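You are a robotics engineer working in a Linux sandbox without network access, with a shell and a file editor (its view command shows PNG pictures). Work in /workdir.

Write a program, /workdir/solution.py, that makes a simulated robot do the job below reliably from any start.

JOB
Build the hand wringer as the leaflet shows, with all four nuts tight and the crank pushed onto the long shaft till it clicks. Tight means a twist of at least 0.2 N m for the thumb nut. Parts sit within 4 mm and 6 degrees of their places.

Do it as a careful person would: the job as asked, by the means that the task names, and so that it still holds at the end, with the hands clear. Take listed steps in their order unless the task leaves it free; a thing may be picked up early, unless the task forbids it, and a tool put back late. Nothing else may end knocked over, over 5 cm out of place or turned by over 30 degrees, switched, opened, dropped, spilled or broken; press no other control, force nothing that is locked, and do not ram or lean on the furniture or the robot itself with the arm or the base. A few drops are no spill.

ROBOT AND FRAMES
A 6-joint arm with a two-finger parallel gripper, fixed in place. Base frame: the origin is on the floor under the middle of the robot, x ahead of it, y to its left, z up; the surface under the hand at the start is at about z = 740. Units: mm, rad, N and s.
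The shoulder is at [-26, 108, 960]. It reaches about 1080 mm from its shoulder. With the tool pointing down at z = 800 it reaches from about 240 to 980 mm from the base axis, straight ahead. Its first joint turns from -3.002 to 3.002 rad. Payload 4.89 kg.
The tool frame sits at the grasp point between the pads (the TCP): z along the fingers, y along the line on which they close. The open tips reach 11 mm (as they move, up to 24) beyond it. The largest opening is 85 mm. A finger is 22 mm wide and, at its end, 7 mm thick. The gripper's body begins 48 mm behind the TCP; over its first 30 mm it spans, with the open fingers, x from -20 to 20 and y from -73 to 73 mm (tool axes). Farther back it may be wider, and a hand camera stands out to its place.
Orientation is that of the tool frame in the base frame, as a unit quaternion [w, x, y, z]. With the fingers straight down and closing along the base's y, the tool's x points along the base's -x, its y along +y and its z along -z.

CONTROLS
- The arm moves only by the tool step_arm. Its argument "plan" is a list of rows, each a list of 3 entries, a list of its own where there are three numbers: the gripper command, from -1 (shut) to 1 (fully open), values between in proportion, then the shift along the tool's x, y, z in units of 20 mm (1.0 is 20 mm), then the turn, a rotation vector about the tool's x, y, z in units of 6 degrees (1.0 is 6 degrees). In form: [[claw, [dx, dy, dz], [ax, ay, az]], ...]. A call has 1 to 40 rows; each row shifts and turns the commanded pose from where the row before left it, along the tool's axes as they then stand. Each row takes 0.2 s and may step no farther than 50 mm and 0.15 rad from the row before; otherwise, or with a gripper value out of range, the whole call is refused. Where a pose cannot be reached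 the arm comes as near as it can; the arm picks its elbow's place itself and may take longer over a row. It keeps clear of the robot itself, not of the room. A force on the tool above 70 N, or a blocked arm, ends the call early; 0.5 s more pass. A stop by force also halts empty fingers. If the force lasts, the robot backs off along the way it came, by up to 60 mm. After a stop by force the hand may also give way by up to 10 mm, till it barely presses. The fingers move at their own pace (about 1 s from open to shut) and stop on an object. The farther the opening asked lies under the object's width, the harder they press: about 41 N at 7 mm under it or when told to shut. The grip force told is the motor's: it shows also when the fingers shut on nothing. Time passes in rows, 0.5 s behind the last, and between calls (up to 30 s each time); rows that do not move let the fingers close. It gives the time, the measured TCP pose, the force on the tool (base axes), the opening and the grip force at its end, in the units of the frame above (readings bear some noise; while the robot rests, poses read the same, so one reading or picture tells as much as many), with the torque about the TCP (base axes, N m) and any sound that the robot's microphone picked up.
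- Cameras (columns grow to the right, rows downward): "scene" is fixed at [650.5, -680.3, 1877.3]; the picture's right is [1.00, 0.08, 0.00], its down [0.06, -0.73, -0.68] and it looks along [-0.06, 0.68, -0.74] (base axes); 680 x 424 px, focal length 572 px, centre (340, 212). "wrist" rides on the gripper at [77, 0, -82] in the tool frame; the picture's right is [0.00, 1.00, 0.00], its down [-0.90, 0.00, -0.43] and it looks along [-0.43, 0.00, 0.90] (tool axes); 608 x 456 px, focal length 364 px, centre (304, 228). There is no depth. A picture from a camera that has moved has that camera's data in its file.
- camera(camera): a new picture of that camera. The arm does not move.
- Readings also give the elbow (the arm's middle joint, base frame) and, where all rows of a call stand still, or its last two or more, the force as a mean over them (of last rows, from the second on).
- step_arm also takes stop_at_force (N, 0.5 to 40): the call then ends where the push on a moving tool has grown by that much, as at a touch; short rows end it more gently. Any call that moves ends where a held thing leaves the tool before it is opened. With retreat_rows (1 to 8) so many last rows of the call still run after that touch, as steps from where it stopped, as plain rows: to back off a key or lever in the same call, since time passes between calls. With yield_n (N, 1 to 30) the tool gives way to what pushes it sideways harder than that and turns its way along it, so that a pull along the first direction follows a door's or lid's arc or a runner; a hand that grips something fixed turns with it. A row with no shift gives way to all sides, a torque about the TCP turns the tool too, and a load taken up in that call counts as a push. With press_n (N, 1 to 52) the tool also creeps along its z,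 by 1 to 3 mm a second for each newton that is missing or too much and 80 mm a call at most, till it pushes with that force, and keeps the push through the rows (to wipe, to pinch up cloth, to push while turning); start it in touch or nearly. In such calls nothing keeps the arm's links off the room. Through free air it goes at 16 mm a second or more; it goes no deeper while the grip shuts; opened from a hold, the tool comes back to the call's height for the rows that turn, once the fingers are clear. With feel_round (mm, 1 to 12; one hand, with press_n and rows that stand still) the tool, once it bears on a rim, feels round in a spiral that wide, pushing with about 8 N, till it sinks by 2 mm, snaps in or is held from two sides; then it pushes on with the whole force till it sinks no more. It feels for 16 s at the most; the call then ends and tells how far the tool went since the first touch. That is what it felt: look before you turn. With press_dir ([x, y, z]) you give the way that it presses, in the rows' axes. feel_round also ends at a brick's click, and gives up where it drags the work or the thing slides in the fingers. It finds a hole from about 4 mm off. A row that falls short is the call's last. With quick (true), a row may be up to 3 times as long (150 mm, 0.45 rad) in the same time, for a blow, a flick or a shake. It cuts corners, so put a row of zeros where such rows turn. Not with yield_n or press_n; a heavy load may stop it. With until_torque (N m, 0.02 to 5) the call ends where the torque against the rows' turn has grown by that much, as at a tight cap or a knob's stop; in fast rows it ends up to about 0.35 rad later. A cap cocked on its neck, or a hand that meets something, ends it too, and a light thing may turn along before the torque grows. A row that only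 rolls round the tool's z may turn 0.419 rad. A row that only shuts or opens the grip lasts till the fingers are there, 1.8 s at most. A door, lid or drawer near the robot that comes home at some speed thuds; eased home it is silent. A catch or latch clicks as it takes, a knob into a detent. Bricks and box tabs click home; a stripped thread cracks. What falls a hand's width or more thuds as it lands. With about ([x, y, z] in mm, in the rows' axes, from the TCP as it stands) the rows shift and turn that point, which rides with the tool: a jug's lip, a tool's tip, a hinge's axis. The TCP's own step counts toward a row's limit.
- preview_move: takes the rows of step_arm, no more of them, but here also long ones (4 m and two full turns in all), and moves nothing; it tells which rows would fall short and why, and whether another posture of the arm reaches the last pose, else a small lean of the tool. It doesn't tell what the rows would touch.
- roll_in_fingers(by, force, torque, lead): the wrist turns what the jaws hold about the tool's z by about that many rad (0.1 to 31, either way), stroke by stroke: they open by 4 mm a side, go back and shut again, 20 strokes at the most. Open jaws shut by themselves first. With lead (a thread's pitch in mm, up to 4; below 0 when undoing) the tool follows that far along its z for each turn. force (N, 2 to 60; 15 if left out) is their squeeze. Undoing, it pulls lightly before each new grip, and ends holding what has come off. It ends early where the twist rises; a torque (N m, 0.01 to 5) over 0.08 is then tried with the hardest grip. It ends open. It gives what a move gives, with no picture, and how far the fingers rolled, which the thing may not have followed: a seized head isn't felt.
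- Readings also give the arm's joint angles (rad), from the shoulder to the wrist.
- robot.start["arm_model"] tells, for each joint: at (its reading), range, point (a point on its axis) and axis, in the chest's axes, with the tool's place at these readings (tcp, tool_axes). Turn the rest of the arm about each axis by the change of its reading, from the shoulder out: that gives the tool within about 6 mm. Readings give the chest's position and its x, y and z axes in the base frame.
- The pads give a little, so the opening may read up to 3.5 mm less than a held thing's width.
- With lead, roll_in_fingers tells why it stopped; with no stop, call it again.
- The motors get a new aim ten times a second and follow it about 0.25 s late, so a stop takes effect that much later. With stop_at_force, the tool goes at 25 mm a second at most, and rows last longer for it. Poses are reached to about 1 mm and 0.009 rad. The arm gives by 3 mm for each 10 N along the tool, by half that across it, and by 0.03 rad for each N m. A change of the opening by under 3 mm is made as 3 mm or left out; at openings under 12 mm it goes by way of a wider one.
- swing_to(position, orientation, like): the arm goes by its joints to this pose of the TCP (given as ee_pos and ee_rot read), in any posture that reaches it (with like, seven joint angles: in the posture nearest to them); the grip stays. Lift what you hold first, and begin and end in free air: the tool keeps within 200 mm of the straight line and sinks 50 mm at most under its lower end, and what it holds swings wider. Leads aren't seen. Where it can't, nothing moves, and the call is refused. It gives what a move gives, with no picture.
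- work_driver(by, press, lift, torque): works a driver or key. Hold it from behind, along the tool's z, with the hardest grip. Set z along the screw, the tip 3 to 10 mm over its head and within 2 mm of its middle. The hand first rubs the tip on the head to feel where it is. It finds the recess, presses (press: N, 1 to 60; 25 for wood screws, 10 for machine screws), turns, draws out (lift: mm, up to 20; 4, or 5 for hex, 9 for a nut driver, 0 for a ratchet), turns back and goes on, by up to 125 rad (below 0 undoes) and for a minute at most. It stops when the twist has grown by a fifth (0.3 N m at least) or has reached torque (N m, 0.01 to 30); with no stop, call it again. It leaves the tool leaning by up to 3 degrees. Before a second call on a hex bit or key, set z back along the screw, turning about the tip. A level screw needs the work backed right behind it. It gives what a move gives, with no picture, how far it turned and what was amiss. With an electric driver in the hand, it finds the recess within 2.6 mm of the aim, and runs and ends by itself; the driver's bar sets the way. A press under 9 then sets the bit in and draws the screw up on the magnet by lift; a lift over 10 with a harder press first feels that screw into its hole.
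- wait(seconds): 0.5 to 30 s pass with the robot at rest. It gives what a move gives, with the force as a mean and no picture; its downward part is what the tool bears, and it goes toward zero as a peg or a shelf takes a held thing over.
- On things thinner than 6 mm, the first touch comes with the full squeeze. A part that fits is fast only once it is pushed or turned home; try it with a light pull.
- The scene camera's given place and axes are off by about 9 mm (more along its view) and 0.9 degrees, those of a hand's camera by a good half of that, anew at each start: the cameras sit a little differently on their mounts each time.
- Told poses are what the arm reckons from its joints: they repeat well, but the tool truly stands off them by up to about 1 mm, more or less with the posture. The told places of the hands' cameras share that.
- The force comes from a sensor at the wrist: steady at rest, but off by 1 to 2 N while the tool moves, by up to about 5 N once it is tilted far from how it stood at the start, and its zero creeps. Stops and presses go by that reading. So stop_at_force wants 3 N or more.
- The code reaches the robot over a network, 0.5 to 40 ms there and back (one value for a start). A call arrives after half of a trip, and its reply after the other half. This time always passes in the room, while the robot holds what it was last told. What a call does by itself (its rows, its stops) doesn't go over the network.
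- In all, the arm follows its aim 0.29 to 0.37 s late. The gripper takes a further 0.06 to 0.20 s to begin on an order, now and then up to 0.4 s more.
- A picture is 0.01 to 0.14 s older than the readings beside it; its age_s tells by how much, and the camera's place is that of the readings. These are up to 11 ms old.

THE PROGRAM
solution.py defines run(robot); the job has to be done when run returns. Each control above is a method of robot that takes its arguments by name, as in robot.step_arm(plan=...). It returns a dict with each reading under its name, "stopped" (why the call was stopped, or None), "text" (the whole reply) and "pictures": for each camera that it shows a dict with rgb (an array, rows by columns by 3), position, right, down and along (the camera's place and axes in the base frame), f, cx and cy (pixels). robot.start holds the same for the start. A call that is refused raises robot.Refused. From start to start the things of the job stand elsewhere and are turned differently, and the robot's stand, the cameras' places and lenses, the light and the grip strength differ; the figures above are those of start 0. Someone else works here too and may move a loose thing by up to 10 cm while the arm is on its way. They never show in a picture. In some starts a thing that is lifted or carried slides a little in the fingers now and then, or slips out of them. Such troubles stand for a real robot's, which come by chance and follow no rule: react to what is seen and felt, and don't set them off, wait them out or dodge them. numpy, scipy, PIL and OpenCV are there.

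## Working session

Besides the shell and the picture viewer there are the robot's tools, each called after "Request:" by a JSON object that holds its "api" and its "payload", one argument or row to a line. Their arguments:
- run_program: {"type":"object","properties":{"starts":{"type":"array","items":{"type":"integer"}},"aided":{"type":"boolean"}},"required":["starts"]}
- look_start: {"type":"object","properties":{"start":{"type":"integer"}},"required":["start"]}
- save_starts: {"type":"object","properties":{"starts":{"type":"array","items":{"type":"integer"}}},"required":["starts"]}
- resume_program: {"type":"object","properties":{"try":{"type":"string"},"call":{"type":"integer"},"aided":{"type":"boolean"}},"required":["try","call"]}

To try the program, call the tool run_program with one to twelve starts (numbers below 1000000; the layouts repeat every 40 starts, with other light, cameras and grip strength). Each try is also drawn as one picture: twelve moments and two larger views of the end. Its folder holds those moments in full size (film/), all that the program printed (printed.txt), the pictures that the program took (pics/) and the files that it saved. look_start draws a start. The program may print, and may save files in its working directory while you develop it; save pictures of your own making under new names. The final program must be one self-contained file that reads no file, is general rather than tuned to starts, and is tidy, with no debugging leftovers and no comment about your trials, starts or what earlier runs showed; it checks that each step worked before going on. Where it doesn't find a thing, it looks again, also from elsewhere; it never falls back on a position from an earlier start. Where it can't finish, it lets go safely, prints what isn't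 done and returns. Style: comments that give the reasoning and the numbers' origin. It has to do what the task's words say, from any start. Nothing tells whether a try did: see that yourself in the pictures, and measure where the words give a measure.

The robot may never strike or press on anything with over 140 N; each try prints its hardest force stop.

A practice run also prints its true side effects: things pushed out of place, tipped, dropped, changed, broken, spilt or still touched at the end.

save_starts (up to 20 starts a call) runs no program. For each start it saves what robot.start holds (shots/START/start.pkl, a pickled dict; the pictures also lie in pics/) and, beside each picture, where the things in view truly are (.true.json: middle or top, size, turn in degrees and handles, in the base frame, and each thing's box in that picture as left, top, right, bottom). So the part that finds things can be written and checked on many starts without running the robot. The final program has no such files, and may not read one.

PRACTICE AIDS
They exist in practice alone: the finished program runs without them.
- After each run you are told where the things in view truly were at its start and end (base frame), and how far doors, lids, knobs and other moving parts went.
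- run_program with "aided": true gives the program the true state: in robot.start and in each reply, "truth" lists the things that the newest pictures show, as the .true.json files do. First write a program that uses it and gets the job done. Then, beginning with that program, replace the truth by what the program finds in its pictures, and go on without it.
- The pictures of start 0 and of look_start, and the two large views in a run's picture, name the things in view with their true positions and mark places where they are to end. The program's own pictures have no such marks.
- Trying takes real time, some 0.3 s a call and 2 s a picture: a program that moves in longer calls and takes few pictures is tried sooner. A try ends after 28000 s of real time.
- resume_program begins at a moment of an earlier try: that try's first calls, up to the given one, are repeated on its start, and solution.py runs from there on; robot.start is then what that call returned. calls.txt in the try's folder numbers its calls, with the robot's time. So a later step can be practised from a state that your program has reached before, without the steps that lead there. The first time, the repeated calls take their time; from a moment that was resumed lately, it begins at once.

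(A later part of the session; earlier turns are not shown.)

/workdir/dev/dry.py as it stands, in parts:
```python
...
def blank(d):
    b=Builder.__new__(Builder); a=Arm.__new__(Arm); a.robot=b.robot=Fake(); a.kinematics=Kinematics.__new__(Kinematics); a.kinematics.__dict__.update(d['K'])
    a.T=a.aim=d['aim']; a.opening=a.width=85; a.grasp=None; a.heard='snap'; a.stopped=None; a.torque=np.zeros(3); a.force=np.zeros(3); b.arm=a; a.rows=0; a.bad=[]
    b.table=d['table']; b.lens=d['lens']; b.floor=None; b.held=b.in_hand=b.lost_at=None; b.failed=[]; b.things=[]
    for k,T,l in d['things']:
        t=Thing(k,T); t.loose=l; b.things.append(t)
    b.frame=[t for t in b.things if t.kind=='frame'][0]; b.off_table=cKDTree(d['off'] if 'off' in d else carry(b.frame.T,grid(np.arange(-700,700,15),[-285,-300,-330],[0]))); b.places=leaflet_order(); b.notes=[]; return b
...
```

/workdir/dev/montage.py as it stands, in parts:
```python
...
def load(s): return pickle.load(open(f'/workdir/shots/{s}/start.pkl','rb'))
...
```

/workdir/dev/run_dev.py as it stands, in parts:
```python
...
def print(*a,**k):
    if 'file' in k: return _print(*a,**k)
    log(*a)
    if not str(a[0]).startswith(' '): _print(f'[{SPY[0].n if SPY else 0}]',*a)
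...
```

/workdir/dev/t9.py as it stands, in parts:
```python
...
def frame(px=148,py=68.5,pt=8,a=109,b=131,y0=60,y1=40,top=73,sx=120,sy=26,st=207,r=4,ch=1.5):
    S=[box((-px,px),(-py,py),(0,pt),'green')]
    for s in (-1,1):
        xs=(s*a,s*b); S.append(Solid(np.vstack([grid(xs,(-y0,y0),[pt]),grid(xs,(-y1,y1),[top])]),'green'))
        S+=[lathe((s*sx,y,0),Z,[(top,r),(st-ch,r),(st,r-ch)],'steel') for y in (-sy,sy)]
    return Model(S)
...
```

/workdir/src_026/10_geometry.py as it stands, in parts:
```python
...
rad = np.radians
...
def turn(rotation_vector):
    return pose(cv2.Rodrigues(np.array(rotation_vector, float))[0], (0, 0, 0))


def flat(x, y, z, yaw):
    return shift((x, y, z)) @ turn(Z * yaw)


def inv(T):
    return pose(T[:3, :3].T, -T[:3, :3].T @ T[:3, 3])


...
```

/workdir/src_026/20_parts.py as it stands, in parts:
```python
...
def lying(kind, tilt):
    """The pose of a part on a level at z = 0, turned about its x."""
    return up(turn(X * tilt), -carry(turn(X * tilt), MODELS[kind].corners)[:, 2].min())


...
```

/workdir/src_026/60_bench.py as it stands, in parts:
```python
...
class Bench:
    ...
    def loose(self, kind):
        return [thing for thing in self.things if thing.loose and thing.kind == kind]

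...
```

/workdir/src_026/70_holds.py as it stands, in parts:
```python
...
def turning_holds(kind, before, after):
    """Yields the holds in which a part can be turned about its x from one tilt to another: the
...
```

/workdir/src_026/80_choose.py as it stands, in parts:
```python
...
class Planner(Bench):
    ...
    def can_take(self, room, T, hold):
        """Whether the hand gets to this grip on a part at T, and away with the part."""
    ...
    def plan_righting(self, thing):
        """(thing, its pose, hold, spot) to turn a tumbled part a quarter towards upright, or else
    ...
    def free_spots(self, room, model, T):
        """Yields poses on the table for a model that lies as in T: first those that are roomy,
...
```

View /workdir/view/a.png

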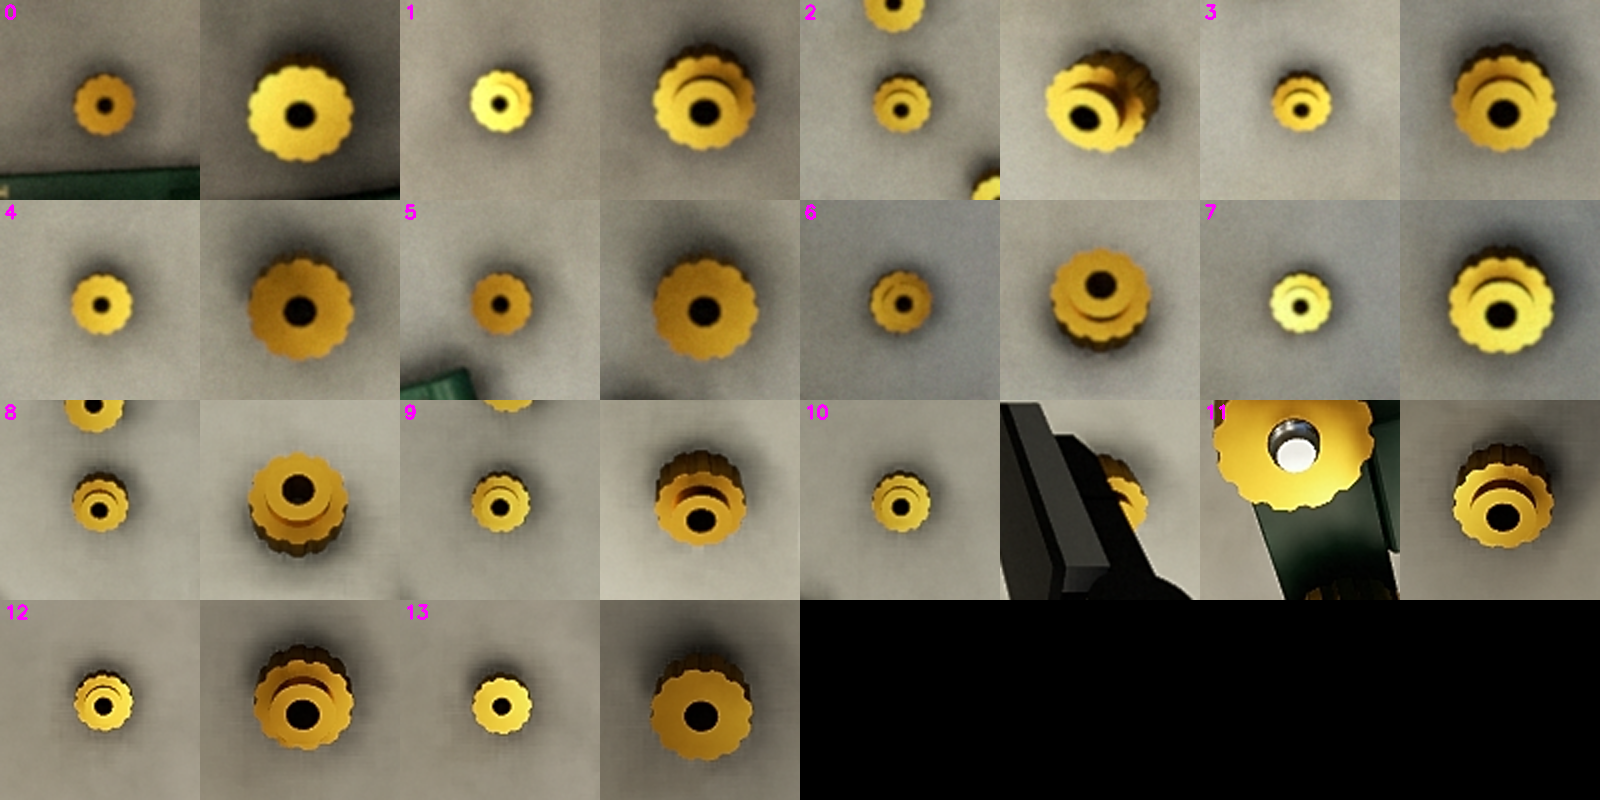

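```bash
cd /workdir && grep -n "TAKE\|set down\|STATE\|Trying\|looked\|MEASURE" runs/026_start98/log.txt | sed -n 28,60p | cut -c1-200; grep -n "TAKE\|set down\|STATE\|Trying\|looked" runs/026_start98/log.txt | sed -n 78,150p | cut -c1-200; cat dev/dry.py dev/jit.py
```

```text
285:looked for ['upper block'] pics 33 35 found [('upper block', [115.0, -161.0, 10.0], 90)] missing []
286:  TAKE upper block [ 115. -161.   10.] lean 0 across [1. 0. 0.] cost 0.0
298:set down upper block [  25. -175.]
303:   MEASURE upper block [0.2 0.  0.2] [ 0.   1.7 -0.1] 0.81
309:  TAKE upper block [  25. -175.    0.] lean -12 across [0. 1. 0.] cost 0.21
323:   MEASURE upper block [-0.7 -0.2  0.6] [ 0.  -0.2 -0.4] 0.81
349:   MEASURE upper block [0.  0.1 0.3] [ 0.1 -0.  -0.2] 0.81
367:STATE state8.pkl after call 253
369:  TAKE upper block [ 156. -131.    0.] lean 0 across [0. 1. 0.] cost 0.25
386:   MEASURE upper block [-0.8  0.4  0.5] [ 0.1  0.  -0. ] 0.79
401:STATE state9.pkl after call 273
403:  TAKE buffer [ 227. -129.    0.] lean 0 across [0. 1. 0.] cost 0.0
414:#281 t662 step 37  [638.2 452.4 838. ] F [-0.1 -0.2  0.3] M [ 0.03 -0.03  0.  ] w 13.3 0.0 stopped in row 19: the held thing left the tool; the commanded pose is now the measured one Trying again,
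423:looked for ['buffer'] pics 46 48 found [('buffer', [15.0, -191.0, 11.0], 90)] missing []
424:  TAKE buffer [  15. -191.   11.] lean 0 across [1. 0. 0.] cost 0.0
433:set down buffer [  25. -160.]
438:   MEASURE buffer [-0.3  0.7  0.1] [-0.   0.4  0.2] 0.85
444:  TAKE buffer [  25. -160.   11.] lean 0 across [1. 0. 0.] cost 0.0
453:set down buffer [  25. -160.]
458:   MEASURE buffer [-0.1  0.2  0.6] [-0.   0.3  0. ] 0.85
464:  TAKE buffer [  25. -160.   11.] lean 0 across [1. 0. 0.] cost 0.0
473:set down buffer [  25. -160.]
478:   MEASURE buffer [-0.3  0.5  0.1] [-0.   0.3  0.1] 0.86
484:  TAKE buffer [  25. -160.   11.] lean 0 across [1. 0. 0.] cost 0.0
493:set down buffer [  25. -160.]
498:   MEASURE buffer [0.1 0.1 0.2] [0.  0.3 0. ] 0.85
504:  TAKE buffer [  25. -160.   11.] lean 0 across [1. 0. 0.] cost 0.0
513:set down buffer [  25. -160.]
518:   MEASURE buffer [-0.1  0.3 -0. ] [-0.   0.3  0.1] 0.86
524:  TAKE buffer [  25. -160.   11.] lean 0 across [1. 0. 0.] cost 0.0
533:set down buffer [  25. -160.]
538:   MEASURE buffer [0.3 0.2 0.6] [-0.   0.3  0. ] 0.86
544:  TAKE buffer [  25. -160.   11.] lean 0 across [1. 0. 0.] cost 0.0
895:set down buffer [  25. -160.]
906:  TAKE buffer [  25. -160.   11.] lean 0 across [1. 0. 0.] cost 0.0
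915:set down buffer [  25. -160.]
926:  TAKE buffer [  25. -160.   11.] lean 0 across [1. 0. 0.] cost 0.0
935:set down buffer [  25. -160.]
946:  TAKE buffer [  25. -160.   11.] lean 0 across [1. 0. 0.] cost 0.0
957:looked for ['buffer'] pics 102 104 found [('buffer', [18.0, -161.0, 11.0], 90)] missing []
958:  TAKE buffer [  18. -161.   11.] lean 0 across [1. 0. 0.] cost 0.0
967:set down buffer [  25. -160.]
978:Trying again, since the buffer could not be taken.
980:  TAKE buffer [  25. -160.   11.] lean 0 across [1. 0. 0.] cost 0.0
989:set down buffer [  25. -160.]
1000:  TAKE buffer [  25. -160.   11.] lean 0 across [1. 0. 0.] cost 0.0
1009:set down buffer [  25. -160.]
1020:  TAKE buffer [  25. -160.   11.] lean 0 across [1. 0. 0.] cost 0.0
1029:set down buffer [  25. -160.]
1040:  TAKE buffer [  25. -160.   11.] lean 0 across [1. 0. 0.] cost 0.0
1049:set down buffer [  25. -160.]
1060:  TAKE buffer [  25. -160.   11.] lean 0 across [1. 0. 0.] cost 0.0
1069:set down buffer [  25. -160.]
1080:  TAKE buffer [  25. -160.   11.] lean 0 across [1. 0. 0.] cost 0.0
1089:set down buffer [  25. -160.]
1100:  TAKE buffer [  25. -160.   11.] lean 0 across [1. 0. 0.] cost 0.0
1109:set down buffer [  25. -160.]
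1115:#768 t1542 step 7 {'stop_at_force': 6} [610.4 362.2 780.9] F [ 0.5 -0.8  5.8] M [-0.09  0.02  0.  ] w 13.3 1.1 stopped in row 7: F Trying again, since the part has left the fingers.
1124:looked for ['buffer'] pics 121 123 found [('buffer', [25.0, -140.0, 11.0], 90)] missing []
1125:  TAKE buffer [  25. -140.   11.] lean 0 across [1. 0. 0.] cost 0.0
1134:set down buffer [  25. -150.]
1145:  TAKE buffer [  25. -150.    0.] lean 0 across [0. 1. 0.] cost 0.0
1154:#798 t1614 step 30  [627.1 433.6 838. ] F [-0.2  0.7 -0.2] M [-0.1  -0.02 -0.01] w 13.0 0.1 stopped in row 11: the held thing left the tool; the commanded pose is now the measured one Trying agai
1163:looked for ['buffer'] pics 127 129 found [('buffer', [-26.0, -191.0, 0.0], 0)] missing []
1164:  TAKE buffer [ -26. -191.    0.] lean 0 across [0. 1. 0.] cost 0.0
1191:STATE state10.pkl after call 825
1193:  TAKE buffer [85. 99.  0.] lean 0 across [0. 1. 0.] cost 0.0
1199:  TAKE buffer [ 85. 100.   0.] lean 0 across [0. 1. 0.] cost 0.0
1207:Trying again, since the fingers did not get hold of the buffer.
1215:looked for ['buffer'] pics 136 138 found [('buffer', [85.0, 99.0, 0.0], 0)] missing []
1216:  TAKE buffer [85. 99.  0.] lean 0 across [0. 1. 0.] cost 0.0
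1225:#847 t1775 step 7  [827.2 494.8 802.9] F [-0.4  0.1 -0.2] M [-0.04 -0.03  0.  ] w 13.3 0.0 stopped in row 7: the held thing left the tool; the commanded pose is now the measured one Trying again,
1234:looked for ['buffer'] pics 140 142 found [('buffer', [85.0, 99.0, 0.0], 0)] missing []
1235:  TAKE buffer [85. 99.  0.] lean 0 across [0. 1. 0.] cost 0.0
1263:STATE state11.pkl after call 875
1265:  TAKE top bar [-235.  -55.    0.] lean 0 across [-0. -1. -0.] cost 0.0
1293:STATE state12.pkl after call 895
1295:  TAKE nut [ 454. -137.    0.] lean 0 across [0. 1. 0.] cost 0.0
1352:STATE state13.pkl after call 943
1354:  TAKE nut [ 257. -220.    0.] lean 0 across [0. 1. 0.] cost 0.0
1411:STATE state14.pkl after call 990
1413:  TAKE nut [ 310. -214.    0.] lean 0 across [0. 1. 0.] cost 0.0
1469:STATE state15.pkl after call 1037
1471:  TAKE nut [123. 165.   0.] lean -40 across [0. 1. 0.] cost 0.7
1480:set down nut [ 200. -125.]
1481:#1046 t2294 step 32  [919.  432.2 804.2] F [-0.7  0.3 -0.1] M [-0.08 -0.05 -0.14] w 16.6 0.1 stopped in row 5: the held thing left the tool; the commanded pose is now the measured one Trying agai
1490:looked for ['nut'] pics 160 162 found [('nut', [132.0, 112.0, 16.0], 180)] missing []
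1491:  TAKE nut [132. 112.  16.] lean 0 across [1. 0. 0.] cost 0.0
1500:set down nut [ 200. -125.]
1511:  TAKE nut [ 200. -125.   16.] lean 0 across [1. 0. 0.] cost 0.0
1521:Trying again, since the fingers did not get hold of the nut.
1529:looked for ['nut'] pics 166 168 found [('nut', [194.0, -124.0, 0.0], 0)] missing []
1530:  TAKE nut [ 194. -124.    0.] lean 0 across [0. 1. 0.] cost 0.0
1538:#1090 t2416 step 7  [743.9 258.9 803.3] F [-0.6  0.4  0. ] M [-0.01 -0.07 -0.02] w 16.9 0.1 stopped in row 7: the held thing left the tool; the commanded pose is now the measured one Trying again
1547:looked for ['nut'] pics 170 172 found [('nut', [187.0, -119.0, 0.0], 0)] missing []
1548:  TAKE nut [ 187. -119.    0.] lean 0 across [0. 1. 0.] cost 0.0
1604:STATE state_tighten.pkl after call 1144
1885:STATE state16.pkl after call 1385
1887:  TAKE crank [282. -62.  11.] lean -12 across [0. 0. 1.] cost 0.21
"""Planner dry run: ideal robot, no pictures.  usage: dry.py state0.pkl ..."""
from lib import *
import os,traceback
class Fake:
    class Refused(Exception): pass
def blank(d):
    b=Builder.__new__(Builder); a=Arm.__new__(Arm); a.robot=b.robot=Fake(); a.kinematics=Kinematics.__new__(Kinematics); a.kinematics.__dict__.update(d['K'])
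    a.T=a.aim=d['aim']; a.opening=a.width=85; a.grasp=None; a.heard='snap'; a.stopped=None; a.torque=np.zeros(3); a.force=np.zeros(3); b.arm=a; a.rows=0; a.bad=[]
    b.table=d['table']; b.lens=d['lens']; b.floor=None; b.held=b.in_hand=b.lost_at=None; b.failed=[]; b.things=[]
    for k,T,l in d['things']:
        t=Thing(k,T); t.loose=l; b.things.append(t)
    b.frame=[t for t in b.things if t.kind=='frame'][0]; b.off_table=cKDTree(d['off'] if 'off' in d else carry(b.frame.T,grid(np.arange(-700,700,15),[-285,-300,-330],[0]))); b.places=leaflet_order(); b.notes=[]; return b
def follow(self,poses,**k):
    for A,B in zip([self.aim]+poses,poses):
        d,ang=gap(A,B); st=inv(A)@B; roll=d<1e-6 and np.linalg.norm(rotvec(st)[:2])<1e-8
        if d>50 or ang>(0.419 if roll else 0.15): self.bad.append(f'row {d:.0f} {ang:.2f}')
        if self.kinematics.joints(B,0.09) is None: self.bad.append('reach '+'/'.join(f.name for f in traceback.extract_stack()[-5:-1])+str(np.round(self.kinematics.joints(B,0.5),2) if self.kinematics.joints(B,0.5) is not None else ''))
    self.rows+=len(poses)+3; self.T=self.aim=poses[-1]; self.heard='snap'; self.width=self.opening if self.opening>self.hw else self.hw
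    self.stopped='torque' if k.get('until_torque') and self.opening==0 else None
    return True
Arm.follow=follow; Arm.hw=0
def picture(self):
    if self.held: self.held.T=self.arm.T@self.in_hand
Bench.picture=picture; Bench.review=lambda s,v:None; Handler.measure=lambda s,v:None
import lib; lib.fit=lambda m,T,*a,**k:(T,0.9)
_take=Handler.take
def take(self,thing,T,hold):
    self.arm.hw=hold.width
    if hold.cost>0.45: self.notes.append(f'{thing.kind}:{np.degrees(hold.lean):.0f}°')
    return _take(self,thing,T,hold)
Handler.take=take
_sd=Handler.set_down
def set_down(self,spot):
    self.notes.append(f'MOVE {self.held.kind}'); _sd(self,spot)
Handler.set_down=set_down
_sf=Builder.stroke_for
def stroke_for(self,place):
    r=_sf(self,place); self.arm.hw=24; n=f'span{np.degrees(r[0]):.0f}/{np.degrees(r[2].lean):.0f}'
    if r[2].lean or r[0]<rad(200): self.notes+=[n]*(n not in self.notes)
    return r
Builder.stroke_for=stroke_for
_low=Route.low; STAT=[]
def low(self,inland):
    t=time.process_time(); r=_low(self,inland); A,B=self.A,self.B; room=self.room
    if A[2,3]<=room.lowered(A,A[:3,3],70)[2,3]:
        if r is None: STAT.append(f'NOLOW({time.process_time()-t:.0f}s)')
        else:
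            h=np.array([T[2,3]-room.lowered(T,T[:3,3],0)[2,3] for T in r+[B]]); lowr=int((h<80).sum()); foot=(r+[B])[max(lowr-1,0)]
            STAT.append(f'{lowr}/{len(h)-lowr}:{np.linalg.norm((foot-B)[:2,3]):.0f}e{inland(foot[:3,3]):.0f}'+(f'({time.process_time()-t:.0f}s)' if time.process_time()-t>1 else ''))
    return r
Route.low=low
Builder.survey=lambda s:None
def tighten(self,nuts):
    for _ in range(2): [self.screw(p,1.75,True) for p in nuts]
    self.tight=True
Builder.tighten=tighten
def dry(d,name,prepare=None):
    b=blank(d); t=time.process_time()
    if prepare: prepare(b)
    Builder.persist=lambda s,f,*a:f(*a)
    try: b.build(); b.withdraw(); r='ok'
    except Trouble as e: r='FAIL '+str(e)
    print(name,r,b.notes,set(b.arm.bad) or '','rows',b.arm.rows,'cpu',round(time.process_time()-t),*(STAT if os.environ.get('V') else [x for x in STAT if '(' in x]),flush=True); STAT.clear(); return b
if __name__=='__main__':
    for f in sys.argv[1:]: dry(pickle.load(open(f,'rb')),f.split('/')[-2] if 'state' in f else f)
"""dry runs with parts shoved about at random, and tumbled"""
from dry import *
def prep(seed):
    def f(b):
        g=np.random.default_rng(seed); loose=[t for t in b.things if t.loose and t.kind not in ROLLERS]; b.log=[]
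        for t in g.choice(loose,4,replace=False):
            for _ in range(100):
                a=g.uniform(0,6.28); r=g.uniform(30,100); rest=np.eye(4)
                T=shift(t.T[:3,3]+r*np.array([np.cos(a),np.sin(a),0]))@turn(Z*g.uniform(-.5,.5))@pose(t.T[:3,:3],(0,0,0))
                if t.kind in TUMBLES and g.random()<0.4: tilt=g.choice(TUMBLES[t.kind]); T=T@lying(t.kind,tilt)
                P=carry(T,t.model.skin[0]); room=b.room(t)
                if room.tree.query(P)[0].min()>5 and carry(inv(b.frame.T),P)[:,1].min()>-260 and np.linalg.norm((T[:3,3]-b.arm.kinematics.base)[:2])<1000 and not any(Thing(t.kind,T).overlaps(o) for o in b.others(t)):
                    t.T=T; 
                    if t.tumbled: b.notes.append(f'<{t.kind} {np.degrees(tilt):.0f} at {np.round((inv(b.frame.T)@T)[:2,3])}>')
                    break
    return f
if __name__=='__main__':
  for s in map(int,sys.argv[1:]):
    dry(pickle.load(open(f'/workdir/layouts/t{s%40}.pkl','rb')),s,prep(s))
```

```bash
cd /workdir/dev && export OMP_NUM_THREADS=1 OPENBLAS_NUM_THREADS=1 && cat > t44.py <<'E'
from dry import *
d=pickle.load(open('/workdir/runs/026_start98/state9.pkl','rb')); b=blank(d)
F=b.frame.T
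th=min(b.loose('buffer'),key=lambda t:np.linalg.norm((inv(F)@t.T)[:2,3]-(227,-129)))
room=b.room(th)
for yaw in range(0,360,30):
    th.T=F@flat(25,-160,0,rad(yaw))@lying('buffer',np.pi/2)
    hs=list(turning_holds('buffer',np.pi/2,0))
    ok=[i for i,h in enumerate(hs) if b.can_take(room,th.T,h)]
    spots=list(b.free_spots(room,th.model,th.T@turn(X*(-np.pi/2))))
    t=time.time(); p=b.plan_righting(th)
    print(yaw,len(hs),ok,len(spots),[sum(b.can_take(room,s,hs[i]) for s in spots[:200]) for i in ok[:3]],p and (round(np.degrees(np.arccos(p[3][2,2]))),np.round((inv(F)@p[3])[:3,3])),round(time.time()-t,1))
E
python t44.py; sed -n 444,462p ../runs/026_start98/log.txt | cut -c1-200
```

```text
0 18 [0, 1, 2, 3, 4, 5, 6, 7, 8, 10, 11, 14, 15] 828 [125, 111, 116] (0, array([  25., -150.,    0.])) 1.7
30 18 [0, 1, 2, 3, 4, 5, 6, 7, 8, 10, 11, 12, 14, 15] 828 [126, 112, 117] (0, array([  25., -150.,    0.])) 2.0
60 18 [0, 1, 2, 3, 4, 5, 6, 7, 8, 10, 11, 12, 14, 15] 828 [127, 113, 118] (0, array([  25., -150.,    0.])) 2.1
90 18 [0, 1, 2, 3, 4, 5, 6, 7, 8, 10, 11, 12, 14, 15] 828 [127, 113, 118] (0, array([  25., -150.,    0.])) 1.8
120 18 [6, 7, 10, 11, 14, 15] 828 [0, 106, 0] (0, array([  25., -150.,    0.])) 1.3
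150 18 [14] 828 [0] (90, array([  20., -159.,   11.])) 0.7
180 18 [14] 828 [0] (90, array([  25., -160.,   11.])) 1.0
210 18 [10, 14] 828 [0, 0] (90, array([  30., -159.,   11.])) 1.2
240 18 [6, 7, 10, 11, 14, 15] 828 [0, 104, 0] (0, array([  25., -150.,    0.])) 1.3
270 18 [0, 1, 2, 3, 4, 5, 6, 7, 8, 10, 11, 12, 14, 15] 828 [124, 111, 115] (0, array([  25., -150.,    0.])) 1.7
300 18 [0, 1, 2, 3, 4, 5, 6, 7, 8, 10, 11, 14, 15] 828 [124, 110, 115] (0, array([  25., -150.,    0.])) 1.7
330 18 [1, 3, 5, 7, 11, 15] 828 [110, 107, 119] (0, array([  25., -150.,    0.])) 1.8
  TAKE buffer [  25. -160.   11.] lean 0 across [1. 0. 0.] cost 0.0
#303 t709 step 6  [608.9 362.7 843.4] F [-0.3  0.4 -0.4] M [-0.07 -0.04  0.  ] w 33.5 0.0  err [-0.5  0.4 -0.2] [-0.  -0.2 -0.1]
#304 camera 51
      fit 51 ['buffer'] 0.83 d [ 0.34  0.26 -0.  ] [0.   0.   0.14]
#305 t710 step 5  [609.3 362.3 798. ] F [-0.   0.4  0.4] M [-0.06  0.01  0.02] w 33.5 0.0  err [ 0.2  0.2 -0.5] [ 0.  -0.1  0. ]
#306 t713 step 10 {'stop_at_force': 8} [609.1 362.3 769.1] F [-0.2  0.2  0.5] M [-0.02 -0.03  0.02] w 33.5 0.0  err [0.  0.2 0.4] [ 0.  -0.1  0. ]
#307 t715 step 1  [609.2 362.3 769.2] F [-0.2  0.1  0.6] M [-0.04 -0.03  0.01] w 18.4 23.6  err [0.1 0.1 0.4] [ 0.  -0.1  0. ]
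#308 t716 step 3  [609.2 362.3 769.2] F [-0.2  0.2  0.6] M [ 0.   -0.05  0.01] w 18.4 23.1  err [0.1 0.1 0.3] [ 0.  -0.1  0. ]
#309 t718 step 7  [608.9 362.7 803.6] F [-0.2  0.6 -0.3] M [-0.12 -0.02 -0.01] w 18.4 22.8  err [-0.2  0.5 -0. ] [ 0.  -0.1  0. ]
set down buffer [  25. -160.]
#310 t721 step 10  [609.2 362.5 804.7] F [-0.2  0.5 -0.5] M [-0.08 -0.04 -0.02] w 18.4 22.9  err [-0.4  0.1  0.4] [ 0.   0.  -0.1]
#311 camera 52
      fit 52 ['buffer'] 0.81 d [-0.12  0.15  0.57] [-0.    0.26  0.02]
      fit 52 ['buffer'] 0.82 d [-0.52  0.12  1.06] [0.   0.7  0.01]
   MEASURE buffer [-0.1  0.2  0.6] [-0.   0.3  0. ] 0.85
#312 t723 step 7 {'stop_at_force': 6} [609.5 362.6 778.1] F [-0.2  0.7  0.2] M [-0.09 -0.02  0.01] w 18.0 23.3  err [-0.1  0.4  0.2] [-0.2  0.2 -0.1]
#313 t726 step 14 {'stop_at_force': 4} [609.2 362.9 769.2] F [-0.2  0.6  0.9] M [-0.1  -0.05  0.01] w 18.0 23.2 stopped in row 13: F err [-0.3  0.7 -0. ] [-0.2  0.2 -0.1]
#314 t728 step 1  [609.1 362.9 769.2] F [-0.2  0.4  0.7] M [-0.07 -0.04  0.  ] w 34.6 0.2  err [-0.4  0.6 -0. ] [-0.2  0.1 -0.1]
#315 t729 step 2  [609.2 362.9 769.2] F [-0.2  0.4  0.6] M [-0.08 -0.03  0.01] w 34.6 0.1  err [-0.3  0.6 -0. ] [-0.1  0.1 -0.1]
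```

```bash
cd /workdir && grep -h "   check" runs/02[2-6]_*/log.txt | awk '{k=($3=="nut"||$4=="nut")?"nut":($3=="block"||$4=="block")?$3" "$4:$2" "$3; gsub(/\[.*/,"",k); print k, $(NF-2), $NF}' | sort | awk '{k=$0; sub(/ [0-9.]+ [0-9]+$/,"",k); s[k]=s[k]" "$(NF-1)($NF>1?"*"$NF:"")} END{for(k in s) print k":"s[k]}' | cut -c1-900; echo; grep -h "MEASURE nut" runs/02[2-6]_*/log.txt | awk '{print $NF}' | sort | uniq -c | tr '\n' ' '; echo; grep "MEASURE nut" runs/02[2-6]_*/log.txt | awk '$NF<0.74' | cut -c1-150
```

```text
 2. 0.83: 2.
 -0.8 0.81: -0.8 -0.8 -0.8
 -0.2 0.8: -0.2 -0.2
 -0.1 0.84: -0.1 -0.1
 -0. 0.81: -0. -0.
 1.9 0.82: 1.9
 0.2 0.81: 0.2
 0.1 0.83: 0.1
 -0.4 0.78: -0.4
pressure roller: 0.74 0.74 0.76 0.76 0.77 0.78 0.78 0.81 0.82 0.82 0.82 0.82 0.83
 0.1 0.84: 0.1
 -1.2 0.8: -1.2
nut: 0.53*3 0.56*3 0.56*3 0.75 0.77 0.78 0.78 0.78 0.78 0.78 0.79 0.79 0.79 0.79 0.79*2 0.8 0.8 0.8 0.8 0.8 0.8 0.8 0.81 0.81 0.81 0.81 0.81 0.81 0.81 0.81 0.81 0.81 0.81 0.82 0.82 0.82 0.82 0.82 0.82 0.82 0.82 0.82 0.83 0.83 0.83 0.83 0.84 0.84*2
 0.5 0.8: 0.5
 0.2 0.83: 0.2
 0. 0.8: 0. 0. 0. 0.
 -1. 0.82: -1.
top bar: 0.7 0.7 0.72 0.72 0.75 0.76 0.79 0.8 0.81 0.82 0.83 0.83 0.84
left buffer: 0.77 0.78 0.78 0.78 0.78 0.78 0.79 0.79*2 0.79*2 0.8*2 0.8*2 0.81 0.82*2
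 0.2 0.84: 0.2
 -1. 0.83: -1.
 -0. 0.76: -0.
upper block: 0.79*2 0.8 0.8 0.8 0.8 0.8 0.81 0.81 0.81 0.81 0.81 0.81*2 0.82 0.82 0.82 0.83 0.83 0.83 0.83 0.83 0.83 0.84 0.84 0.84 0.84 0.84
drive roller: 0.73*2 0.75 0.75*2 0.77 0.77 0.78 0.78 0.78 0.79 0.8 0.8 0.81 0.81 0.81 0.81 0.82
 0.6 0.81: 0.6
 -0.5 0.81: -0.5 -0.5
 -0.3 0.8: -0.3
lower block: 0.8*2 0.81 0.81*2 0.82 0.82 0.82 0.82 0.82 0.83 0.83 0.83 0.83 0.84 0.84 0.84 0.84 0.84 0.84 0.84 0.84 0.84 0.84 0.84 0.84 0.84 0.84 0.85 0.85 0.85 0.85 0.85 0.85 0.85
 0. 0.81: 0.
right buffer: 0.76 0.76*2 0.77 0.79 0.79 0.79 0.8*2 0.81 0.81*2 0.81*2 0.82*2 0.82*2 0.82*2
drip pan: 0.66*2 0.77 0.78 0.79*3 0.8 0.8 0.8 0.8 0.8 0.8 0.8 0.8*3 0.81 0.81 0.81 0.81 0.82 0.82 0.83
 0.5 0.81: 0.5
 0.2 0.79: 0.2
 0. 0.82: 0.
 -1.2 0.81: -1.2
 -0.5 0.83: -0.5
 -0.4 0.81: -0.4
 -0.2 0.81: -0.2
 -0.5 0.8: -0.5
 2.2 0.81: 2.2
 0. 0.84: 0. 0. 0. 0.
 -1. 0.8: -1.
 -0.6 0.78: -0.6
 -0.1 0.81: -0.1 -0.1
 -0.9 0.81: -0.9
 -0.1 0.82: -0.1
middle block: 0.76*2 0.78*2 0.78*2 0.8 0.81 0.81 0.81*2 0.82 0.82 0.83 0.83 0.83 0.83 0.83 0.83 0.83 0.83 0.84 0.84 0.84 0.84 0.84 0.84 0.84 0.84 0.85 0.85 0.85 0.85
 0.6 0.78: 0.6
 0.4 0.83: 0.4
 -0.5 0.78: -0.5
 -0.2 0.85: -0.2
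 -0.1 0.83: -0.1
 -0. 0.8: -0.

      1 0.62       2 0.63       1 0.64       3 0.65       2 0.66       1 0.67       2 0.68       1 0.69       1 0.7       1 0.71       2 0.73       1 0.77       1 0.78       3 0.79       5 0.8       9 0.81      15 0.82       8 0.83       5 0.84 
runs/026_start52/log.txt:   MEASURE nut [ 8.2  0.3 -6.2] [ 0.1 18.8 -0. ] 0.62
runs/026_start52/log.txt:   MEASURE nut [ 3.  -0.1 -4.9] [ 0.  11.8 -0. ] 0.67
runs/026_start93/log.txt:   MEASURE nut [-5.7 -0.3  1.4] [ -0.  -32.4   0. ] 0.66
runs/026_start93/log.txt:   MEASURE nut [-0.2  0.1 -0.1] [-0.  0.  0.] 0.68
runs/026_start93/log.txt:   MEASURE nut [-2.5 -0.2 -0.7] [ -0.  -29.6  -0. ] 0.63
runs/026_start93/log.txt:   MEASURE nut [-3.1  0.1  2.1] [-0.  -3.5  0. ] 0.64
runs/026_start93/log.txt:   MEASURE nut [ 7.8  0.5 -5.4] [ 0.  17.1  0.1] 0.65
runs/026_start93/log.txt:   MEASURE nut [ 3.5 -0.1 -5.6] [-0.  12.8 -0. ] 0.68
runs/026_start96/log.txt:   MEASURE nut [-5.5 -0.9  1.7] [ -0.1 -30.2  -0. ] 0.65
runs/026_start96/log.txt:   MEASURE nut [ 0.1 -0.2 -0.1] [ 0.  -0.1  0. ] 0.73
runs/026_start96/log.txt:   MEASURE nut [-5.9 -0.7  2.8] [ -0.  -29.2   0. ] 0.69
runs/026_start96/log.txt:   MEASURE nut [ 0.3 -0.3 -0. ] [0.  0.1 0. ] 0.71
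runs/026_start96/log.txt:   MEASURE nut [-3.6 -0.5  1.2] [ -0.1 -27.2   0. ] 0.65
runs/026_start96/log.txt:   MEASURE nut [-0.3 -0.2  0. ] [ 0.  -0.1 -0. ] 0.7
runs/026_start96/log.txt:   MEASURE nut [-4.9 -0.8  1.6] [ -0.1 -31.2   0. ] 0.66
runs/026_start96/log.txt:   MEASURE nut [ 0.3 -0.2 -0.2] [-0.  -0.3 -0. ] 0.73
runs/026_start96/log.txt:   MEASURE nut [-5.1 -0.8  1. ] [ -0.1 -31.9   0. ] 0.63
```

```bash
cd /workdir && grep -n "=====.*front left nut" runs/026_start52/log.txt; awk '/===== front left nut/{f=1} f' runs/026_start52/log.txt | grep -v "^      fit" | cut -c1-190 | sed -n 1,62p
```

```text
647:===== front left nut
660:===== front left nut
679:===== front left nut
===== front left nut
  TAKE nut [ 248. -212.    0.] lean 0 across [0. 1. 0.] cost 0.0
#458 t1114 step 31  [651.5 158.6 842.9] F [0.6 0.3 1. ] M [-0.03  0.09  0.02] w 41.6 0.0  err [-0.  -0.4  0.2] [ 0.2 -0.  -0.1]
#459 camera 62
#460 t1116 step 6  [650.9 158.8 797.2] F [0.8 0.1 1.1] M [0.03 0.06 0.03] w 41.6 0.1  err [-0.1 -0.  -0.3] [0.1 0.4 0.1]
#461 t1118 step 10 {'stop_at_force': 8} [651.2 158.9 768.1] F [0.6 0.4 0.7] M [-0.08  0.11  0.02] w 41.6 0.1  err [0.1 0.2 0.4] [0.1 0.2 0.1]
#462 t1120 step 1  [651.2 159.  768.2] F [0.9 0.2 0.9] M [-0.03  0.13  0.02] w 26.0 33.3  err [0.1 0.3 0.4] [-0.3  0.   0.1]
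#463 t1121 step 3  [651.2 159.  768.2] F [1.  0.2 0.9] M [0.   0.15 0.02] w 26.0 33.1  err [0.1 0.3 0.4] [-0.3  0.   0.1]
#464 t1123 step 7  [650.8 159.  802.4] F [ 0.3  0.2 -0.2] M [-0.01  0.09 -0.01] w 26.0 33.7  err [-0.2  0.2 -0.2] [-0.3  0.   0.2]
#465 t1130 step 39  [546.8 446.5 951.6] F [1.2 0.5 0.1] M [-0.06  0.18  0.  ] w 16.3 0.0 heard: thud | stopped in row 28: the held thing left the tool; the commanded pose is now the measured
#466 t1133 step 7 {'stop_at_force': 10} [547.1 446.7 991.3] F [ 0.4  0.2 -0.1] M [-0.07  0.07 -0.01] w 16.3 0.1  err [ 0.  0. -0.] [ 0. -0.  0.]
===== front left nut
#467 t1137 step 16  [523.5 460.9 974. ] F [ 0.3 -0.   0.7] M [0.   0.03 0.01] w 85.1 0.0  err [-0.2  0.1 -0. ] [ 0.1  0.  -0. ]
#468 camera 63
#469 t1140 step 16  [527.1 428.  974.5] F [0.5 0.7 0.9] M [-0.09  0.03  0.02] w 85.1 0.2  err [0.1 0.3 0.4] [-0. -0.  0.]
#470 camera 64
#471 t1144 step 16  [559.6 421.7 973.9] F [0.9 0.8 0.4] M [-0.13  0.08  0.  ] w 85.1 0.1  err [-0.1 -0.4 -0.1] [-0.  -0.1  0.1]
#472 camera 65
looked for ['nut'] pics 63 65 found [('nut', [-78.0, -103.0, 0.0], 0)] missing []
  TAKE nut [ -78. -103.    0.] lean 0 across [0. 1. 0.] cost 0.0
#473 t1153 step 18  [497.4 467.3 842.9] F [0.5 0.  1. ] M [-0.02  0.01  0.03] w 41.2 0.0  err [-0.3 -0.   0.3] [-0.1 -0.1  0.2]
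#474 camera 66
#475 t1155 step 6  [498.2 466.6 797.7] F [0.6 0.  1.1] M [0.03 0.09 0.02] w 41.2 0.0  err [-0.1 -0.4  0.1] [-0.1  0.1  0.2]
#476 t1157 step 10 {'stop_at_force': 8} [498.8 467.1 767.3] F [0.9 0.5 0.9] M [-0.05  0.08  0.02] w 41.2 0.0  err [ 0.3 -0.  -0.2] [-0.1  0.1  0.2]
#477 t1159 step 1  [498.8 467.1 767.4] F [0.9 0.4 1. ] M [-0.11  0.12  0.02] w 26.0 34.7  err [ 0.3  0.  -0.1] [-0.1  0.1  0.2]
#478 t1160 step 3  [498.8 467.1 767.4] F [0.9 0.4 1.2] M [-0.09  0.13  0.01] w 26.0 34.5  err [ 0.3  0.  -0.1] [-0.1  0.1  0.2]
#479 t1162 step 8  [498.3 467.  801.6] F [0.5 0.4 0.1] M [-0.01  0.08  0.  ] w 26.0 34.8  err [-0.1 -0.1 -0.8] [-0.1  0.1  0.2]
#480 t1165 step 40  [343.  578.  802.9] F [0.8 0.8 0.3] M [-0.1   0.12  0.01] w 16.0 0.0 stopped in row 12: the held thing left the tool; the commanded pose is now the measured one Trying ag
#481 t1168 step 7 {'stop_at_force': 10} [343.2 578.  843.1] F [0.4 0.7 0.2] M [-0.12  0.03  0.  ] w 16.0 0.0  err [0. 0. 0.] [0. 0. 0.]
===== front left nut
#482 t1171 step 12  [315.1 583.6 974.2] F [0.6 0.4 0.5] M [-0.06  0.07  0.02] w 85.1 0.0  err [-0.3  0.2  0.1] [0. 0. 0.]
#483 camera 67
#484 t1175 step 16  [330.4 552.9 973.9] F [0.5 0.6 0.8] M [-0.06  0.06  0.02] w 85.1 0.0  err [-0.4 -0.3 -0.1] [ 0.1  0.1 -0.1]
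#485 camera 68
#486 t1179 step 16  [363.6 560.1 973.5] F [0.7 0.7 0.8] M [-0.11  0.11 -0.02] w 85.1 0.0  err [ 0.2 -0.1 -0.4] [-0.1  0.1 -0.2]
#487 camera 69
looked for ['nut'] pics 67 69 found [('nut', [-212.0, -150.0, 0.0], 0)] missing []
  TAKE nut [-212. -150.    0.] lean 0 across [0. 1. 0.] cost 0.0
#488 t1187 step 17  [369.6 529.  842.8] F [0.9 0.5 0.9] M [-0.09  0.19  0.02] w 41.2 0.1  err [-0.1  0.3  0.2] [-0.1  0.2  0.1]
#489 camera 70
#490 t1189 step 6  [368.3 527.5 797.7] F [0.6 0.9 1.1] M [-0.19  0.08  0.01] w 41.2 0.1  err [0.1 0.  0.1] [-0.1 -0.  -0.1]
#491 t1191 step 10 {'stop_at_force': 8} [368.4 527.8 766.8] F [0.8 0.3 0.7] M [0.03 0.12 0.02] w 41.2 0.0  err [ 0.2  0.2 -0.6] [-0.1 -0.  -0.1]
#492 t1193 step 1  [368.3 527.8 766.9] F [0.9 0.2 0.8] M [0.   0.09 0.02] w 25.6 33.1  err [ 0.1  0.2 -0.5] [-0.1 -0.  -0.1]
#493 t1194 step 3  [368.3 527.8 766.9] F [0.9 0.3 0.9] M [-0.03  0.09  0.02] w 25.6 32.7  err [ 0.   0.2 -0.4] [-0.1 -0.  -0.1]
#494 t1196 step 8  [368.7 527.8 802.6] F [ 0.4  0.4 -0.1] M [-0.04  0.02  0.  ] w 25.6 32.2  err [0.4 0.3 0. ] [-0.1 -0.  -0.1]
#495 t1205 step 40  [547.4 577.1 991.2] F [ 0.4  0.7 -0.3] M [-0.09  0.06  0.  ] w 25.6 32.7  #496 t1206 step 2  [547.9 575.9 990.5] F [0.6 1.  0.5] M [-0.14  0.1   0.  ] w 25.6 32.7  err [ 
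#497 camera 71
   MEASURE nut [ 8.2  0.3 -6.2] [ 0.1 18.8 -0. ] 0.62
#498 t1208 step 6  [523.3 552.5 986.2] F [ 0.7  1.1 -0.6] M [-0.16  0.06 -0.03] w 25.6 33.1  err [-0.3  0.2 -0.1] [-0.1 -0.   0. ]
#499 t1210 step 5 {'stop_at_force': 10} [523.8 553.1 976.3] F [0.6 2.  4.4] M [-0.17  0.05 -0.03] w 25.3 32.6  err [0.2 0.8 2.9] [ 0.1 -0.2  0. ]
#500 t1211 step 10 {'stop_at_force': 7} [524.1 552.7 974.1] F [-0.1  1.1  0.5] M [-0.19  0.02 -0.03] w 23.9 38.5 stopped in row 3: F err [0.5 0.3 0.1] [-0.1 -0.1  0. ]
   WIGGLE nut 1.8 24.8
#501 t1217 step 26  [524.4 552.8 974.1] F [1.6 0.6 3.5] M [0.02 0.07 0.02] w 23.9 38.6  err [0.8 0.5 1.6] [ 0.2 -0.3  0.3]
#502 t1219 step 9 {'stop_at_force': 7} [524.  552.5 973.2] F [0.6 0.1 0.2] M [-0.03  0.1   0.02] w 23.9 38.3 stopped in row 7: F err [0.3 0.2 0. ] [ 0.2 -0.3  0.2]
   WIGGLE nut 2.4 23.9
#503 t1225 step 26  [524.4 552.5 973.2] F [1.3 1.4 3.2] M [-0.09  0.   -0.03] w 23.9 38.2  err [0.8 0.2 1.7] [0.2 0.1 0.1]
#504 t1226 step 8 {'stop_at_force': 7} [524.  552.3 972.9] F [ 0.   1.  -0.2] M [-0.15  0.03 -0.03] w 23.9 38.4 stopped in row 7: F err [0.3 0.  0.1] [ 0.2 -0.   0.1]
   WIGGLE nut 3.5 23.6
#505 t1232 step 26  [524.2 552.4 972.8] F [1.9 1.2 3.7] M [-0.02  0.12  0.02] w 23.9 38.4  err [0.6 0.1 1.6] [ 0.2 -0.2  0.1]
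#506 t1234 step 7 {'stop_at_force': 7} [524.2 552.3 972.7] F [1.2 0.8 0.3] M [-0.1   0.11  0.  ] w 23.9 38.1 stopped in row 6: F err [0.5 0.  0.1] [ 0.1 -0.   0.2]
#507 t1236 step 5  [524.2 552.5 986.4] F [ 1.   0.6 -1. ] M [-0.03  0.13  0.02] w 23.9 38.4  err [0.5 0.2 0. ] [ 0.1 -0.1  0.2]
#508 t1238 step 6  [539.3 566.6 994. ] F [ 0.7  0.4 -0.4] M [-0.09  0.1   0.  ] w 23.9 37.9  err [0.9 0.1 0.5] [ 0.1 -0.1  0.2]
```

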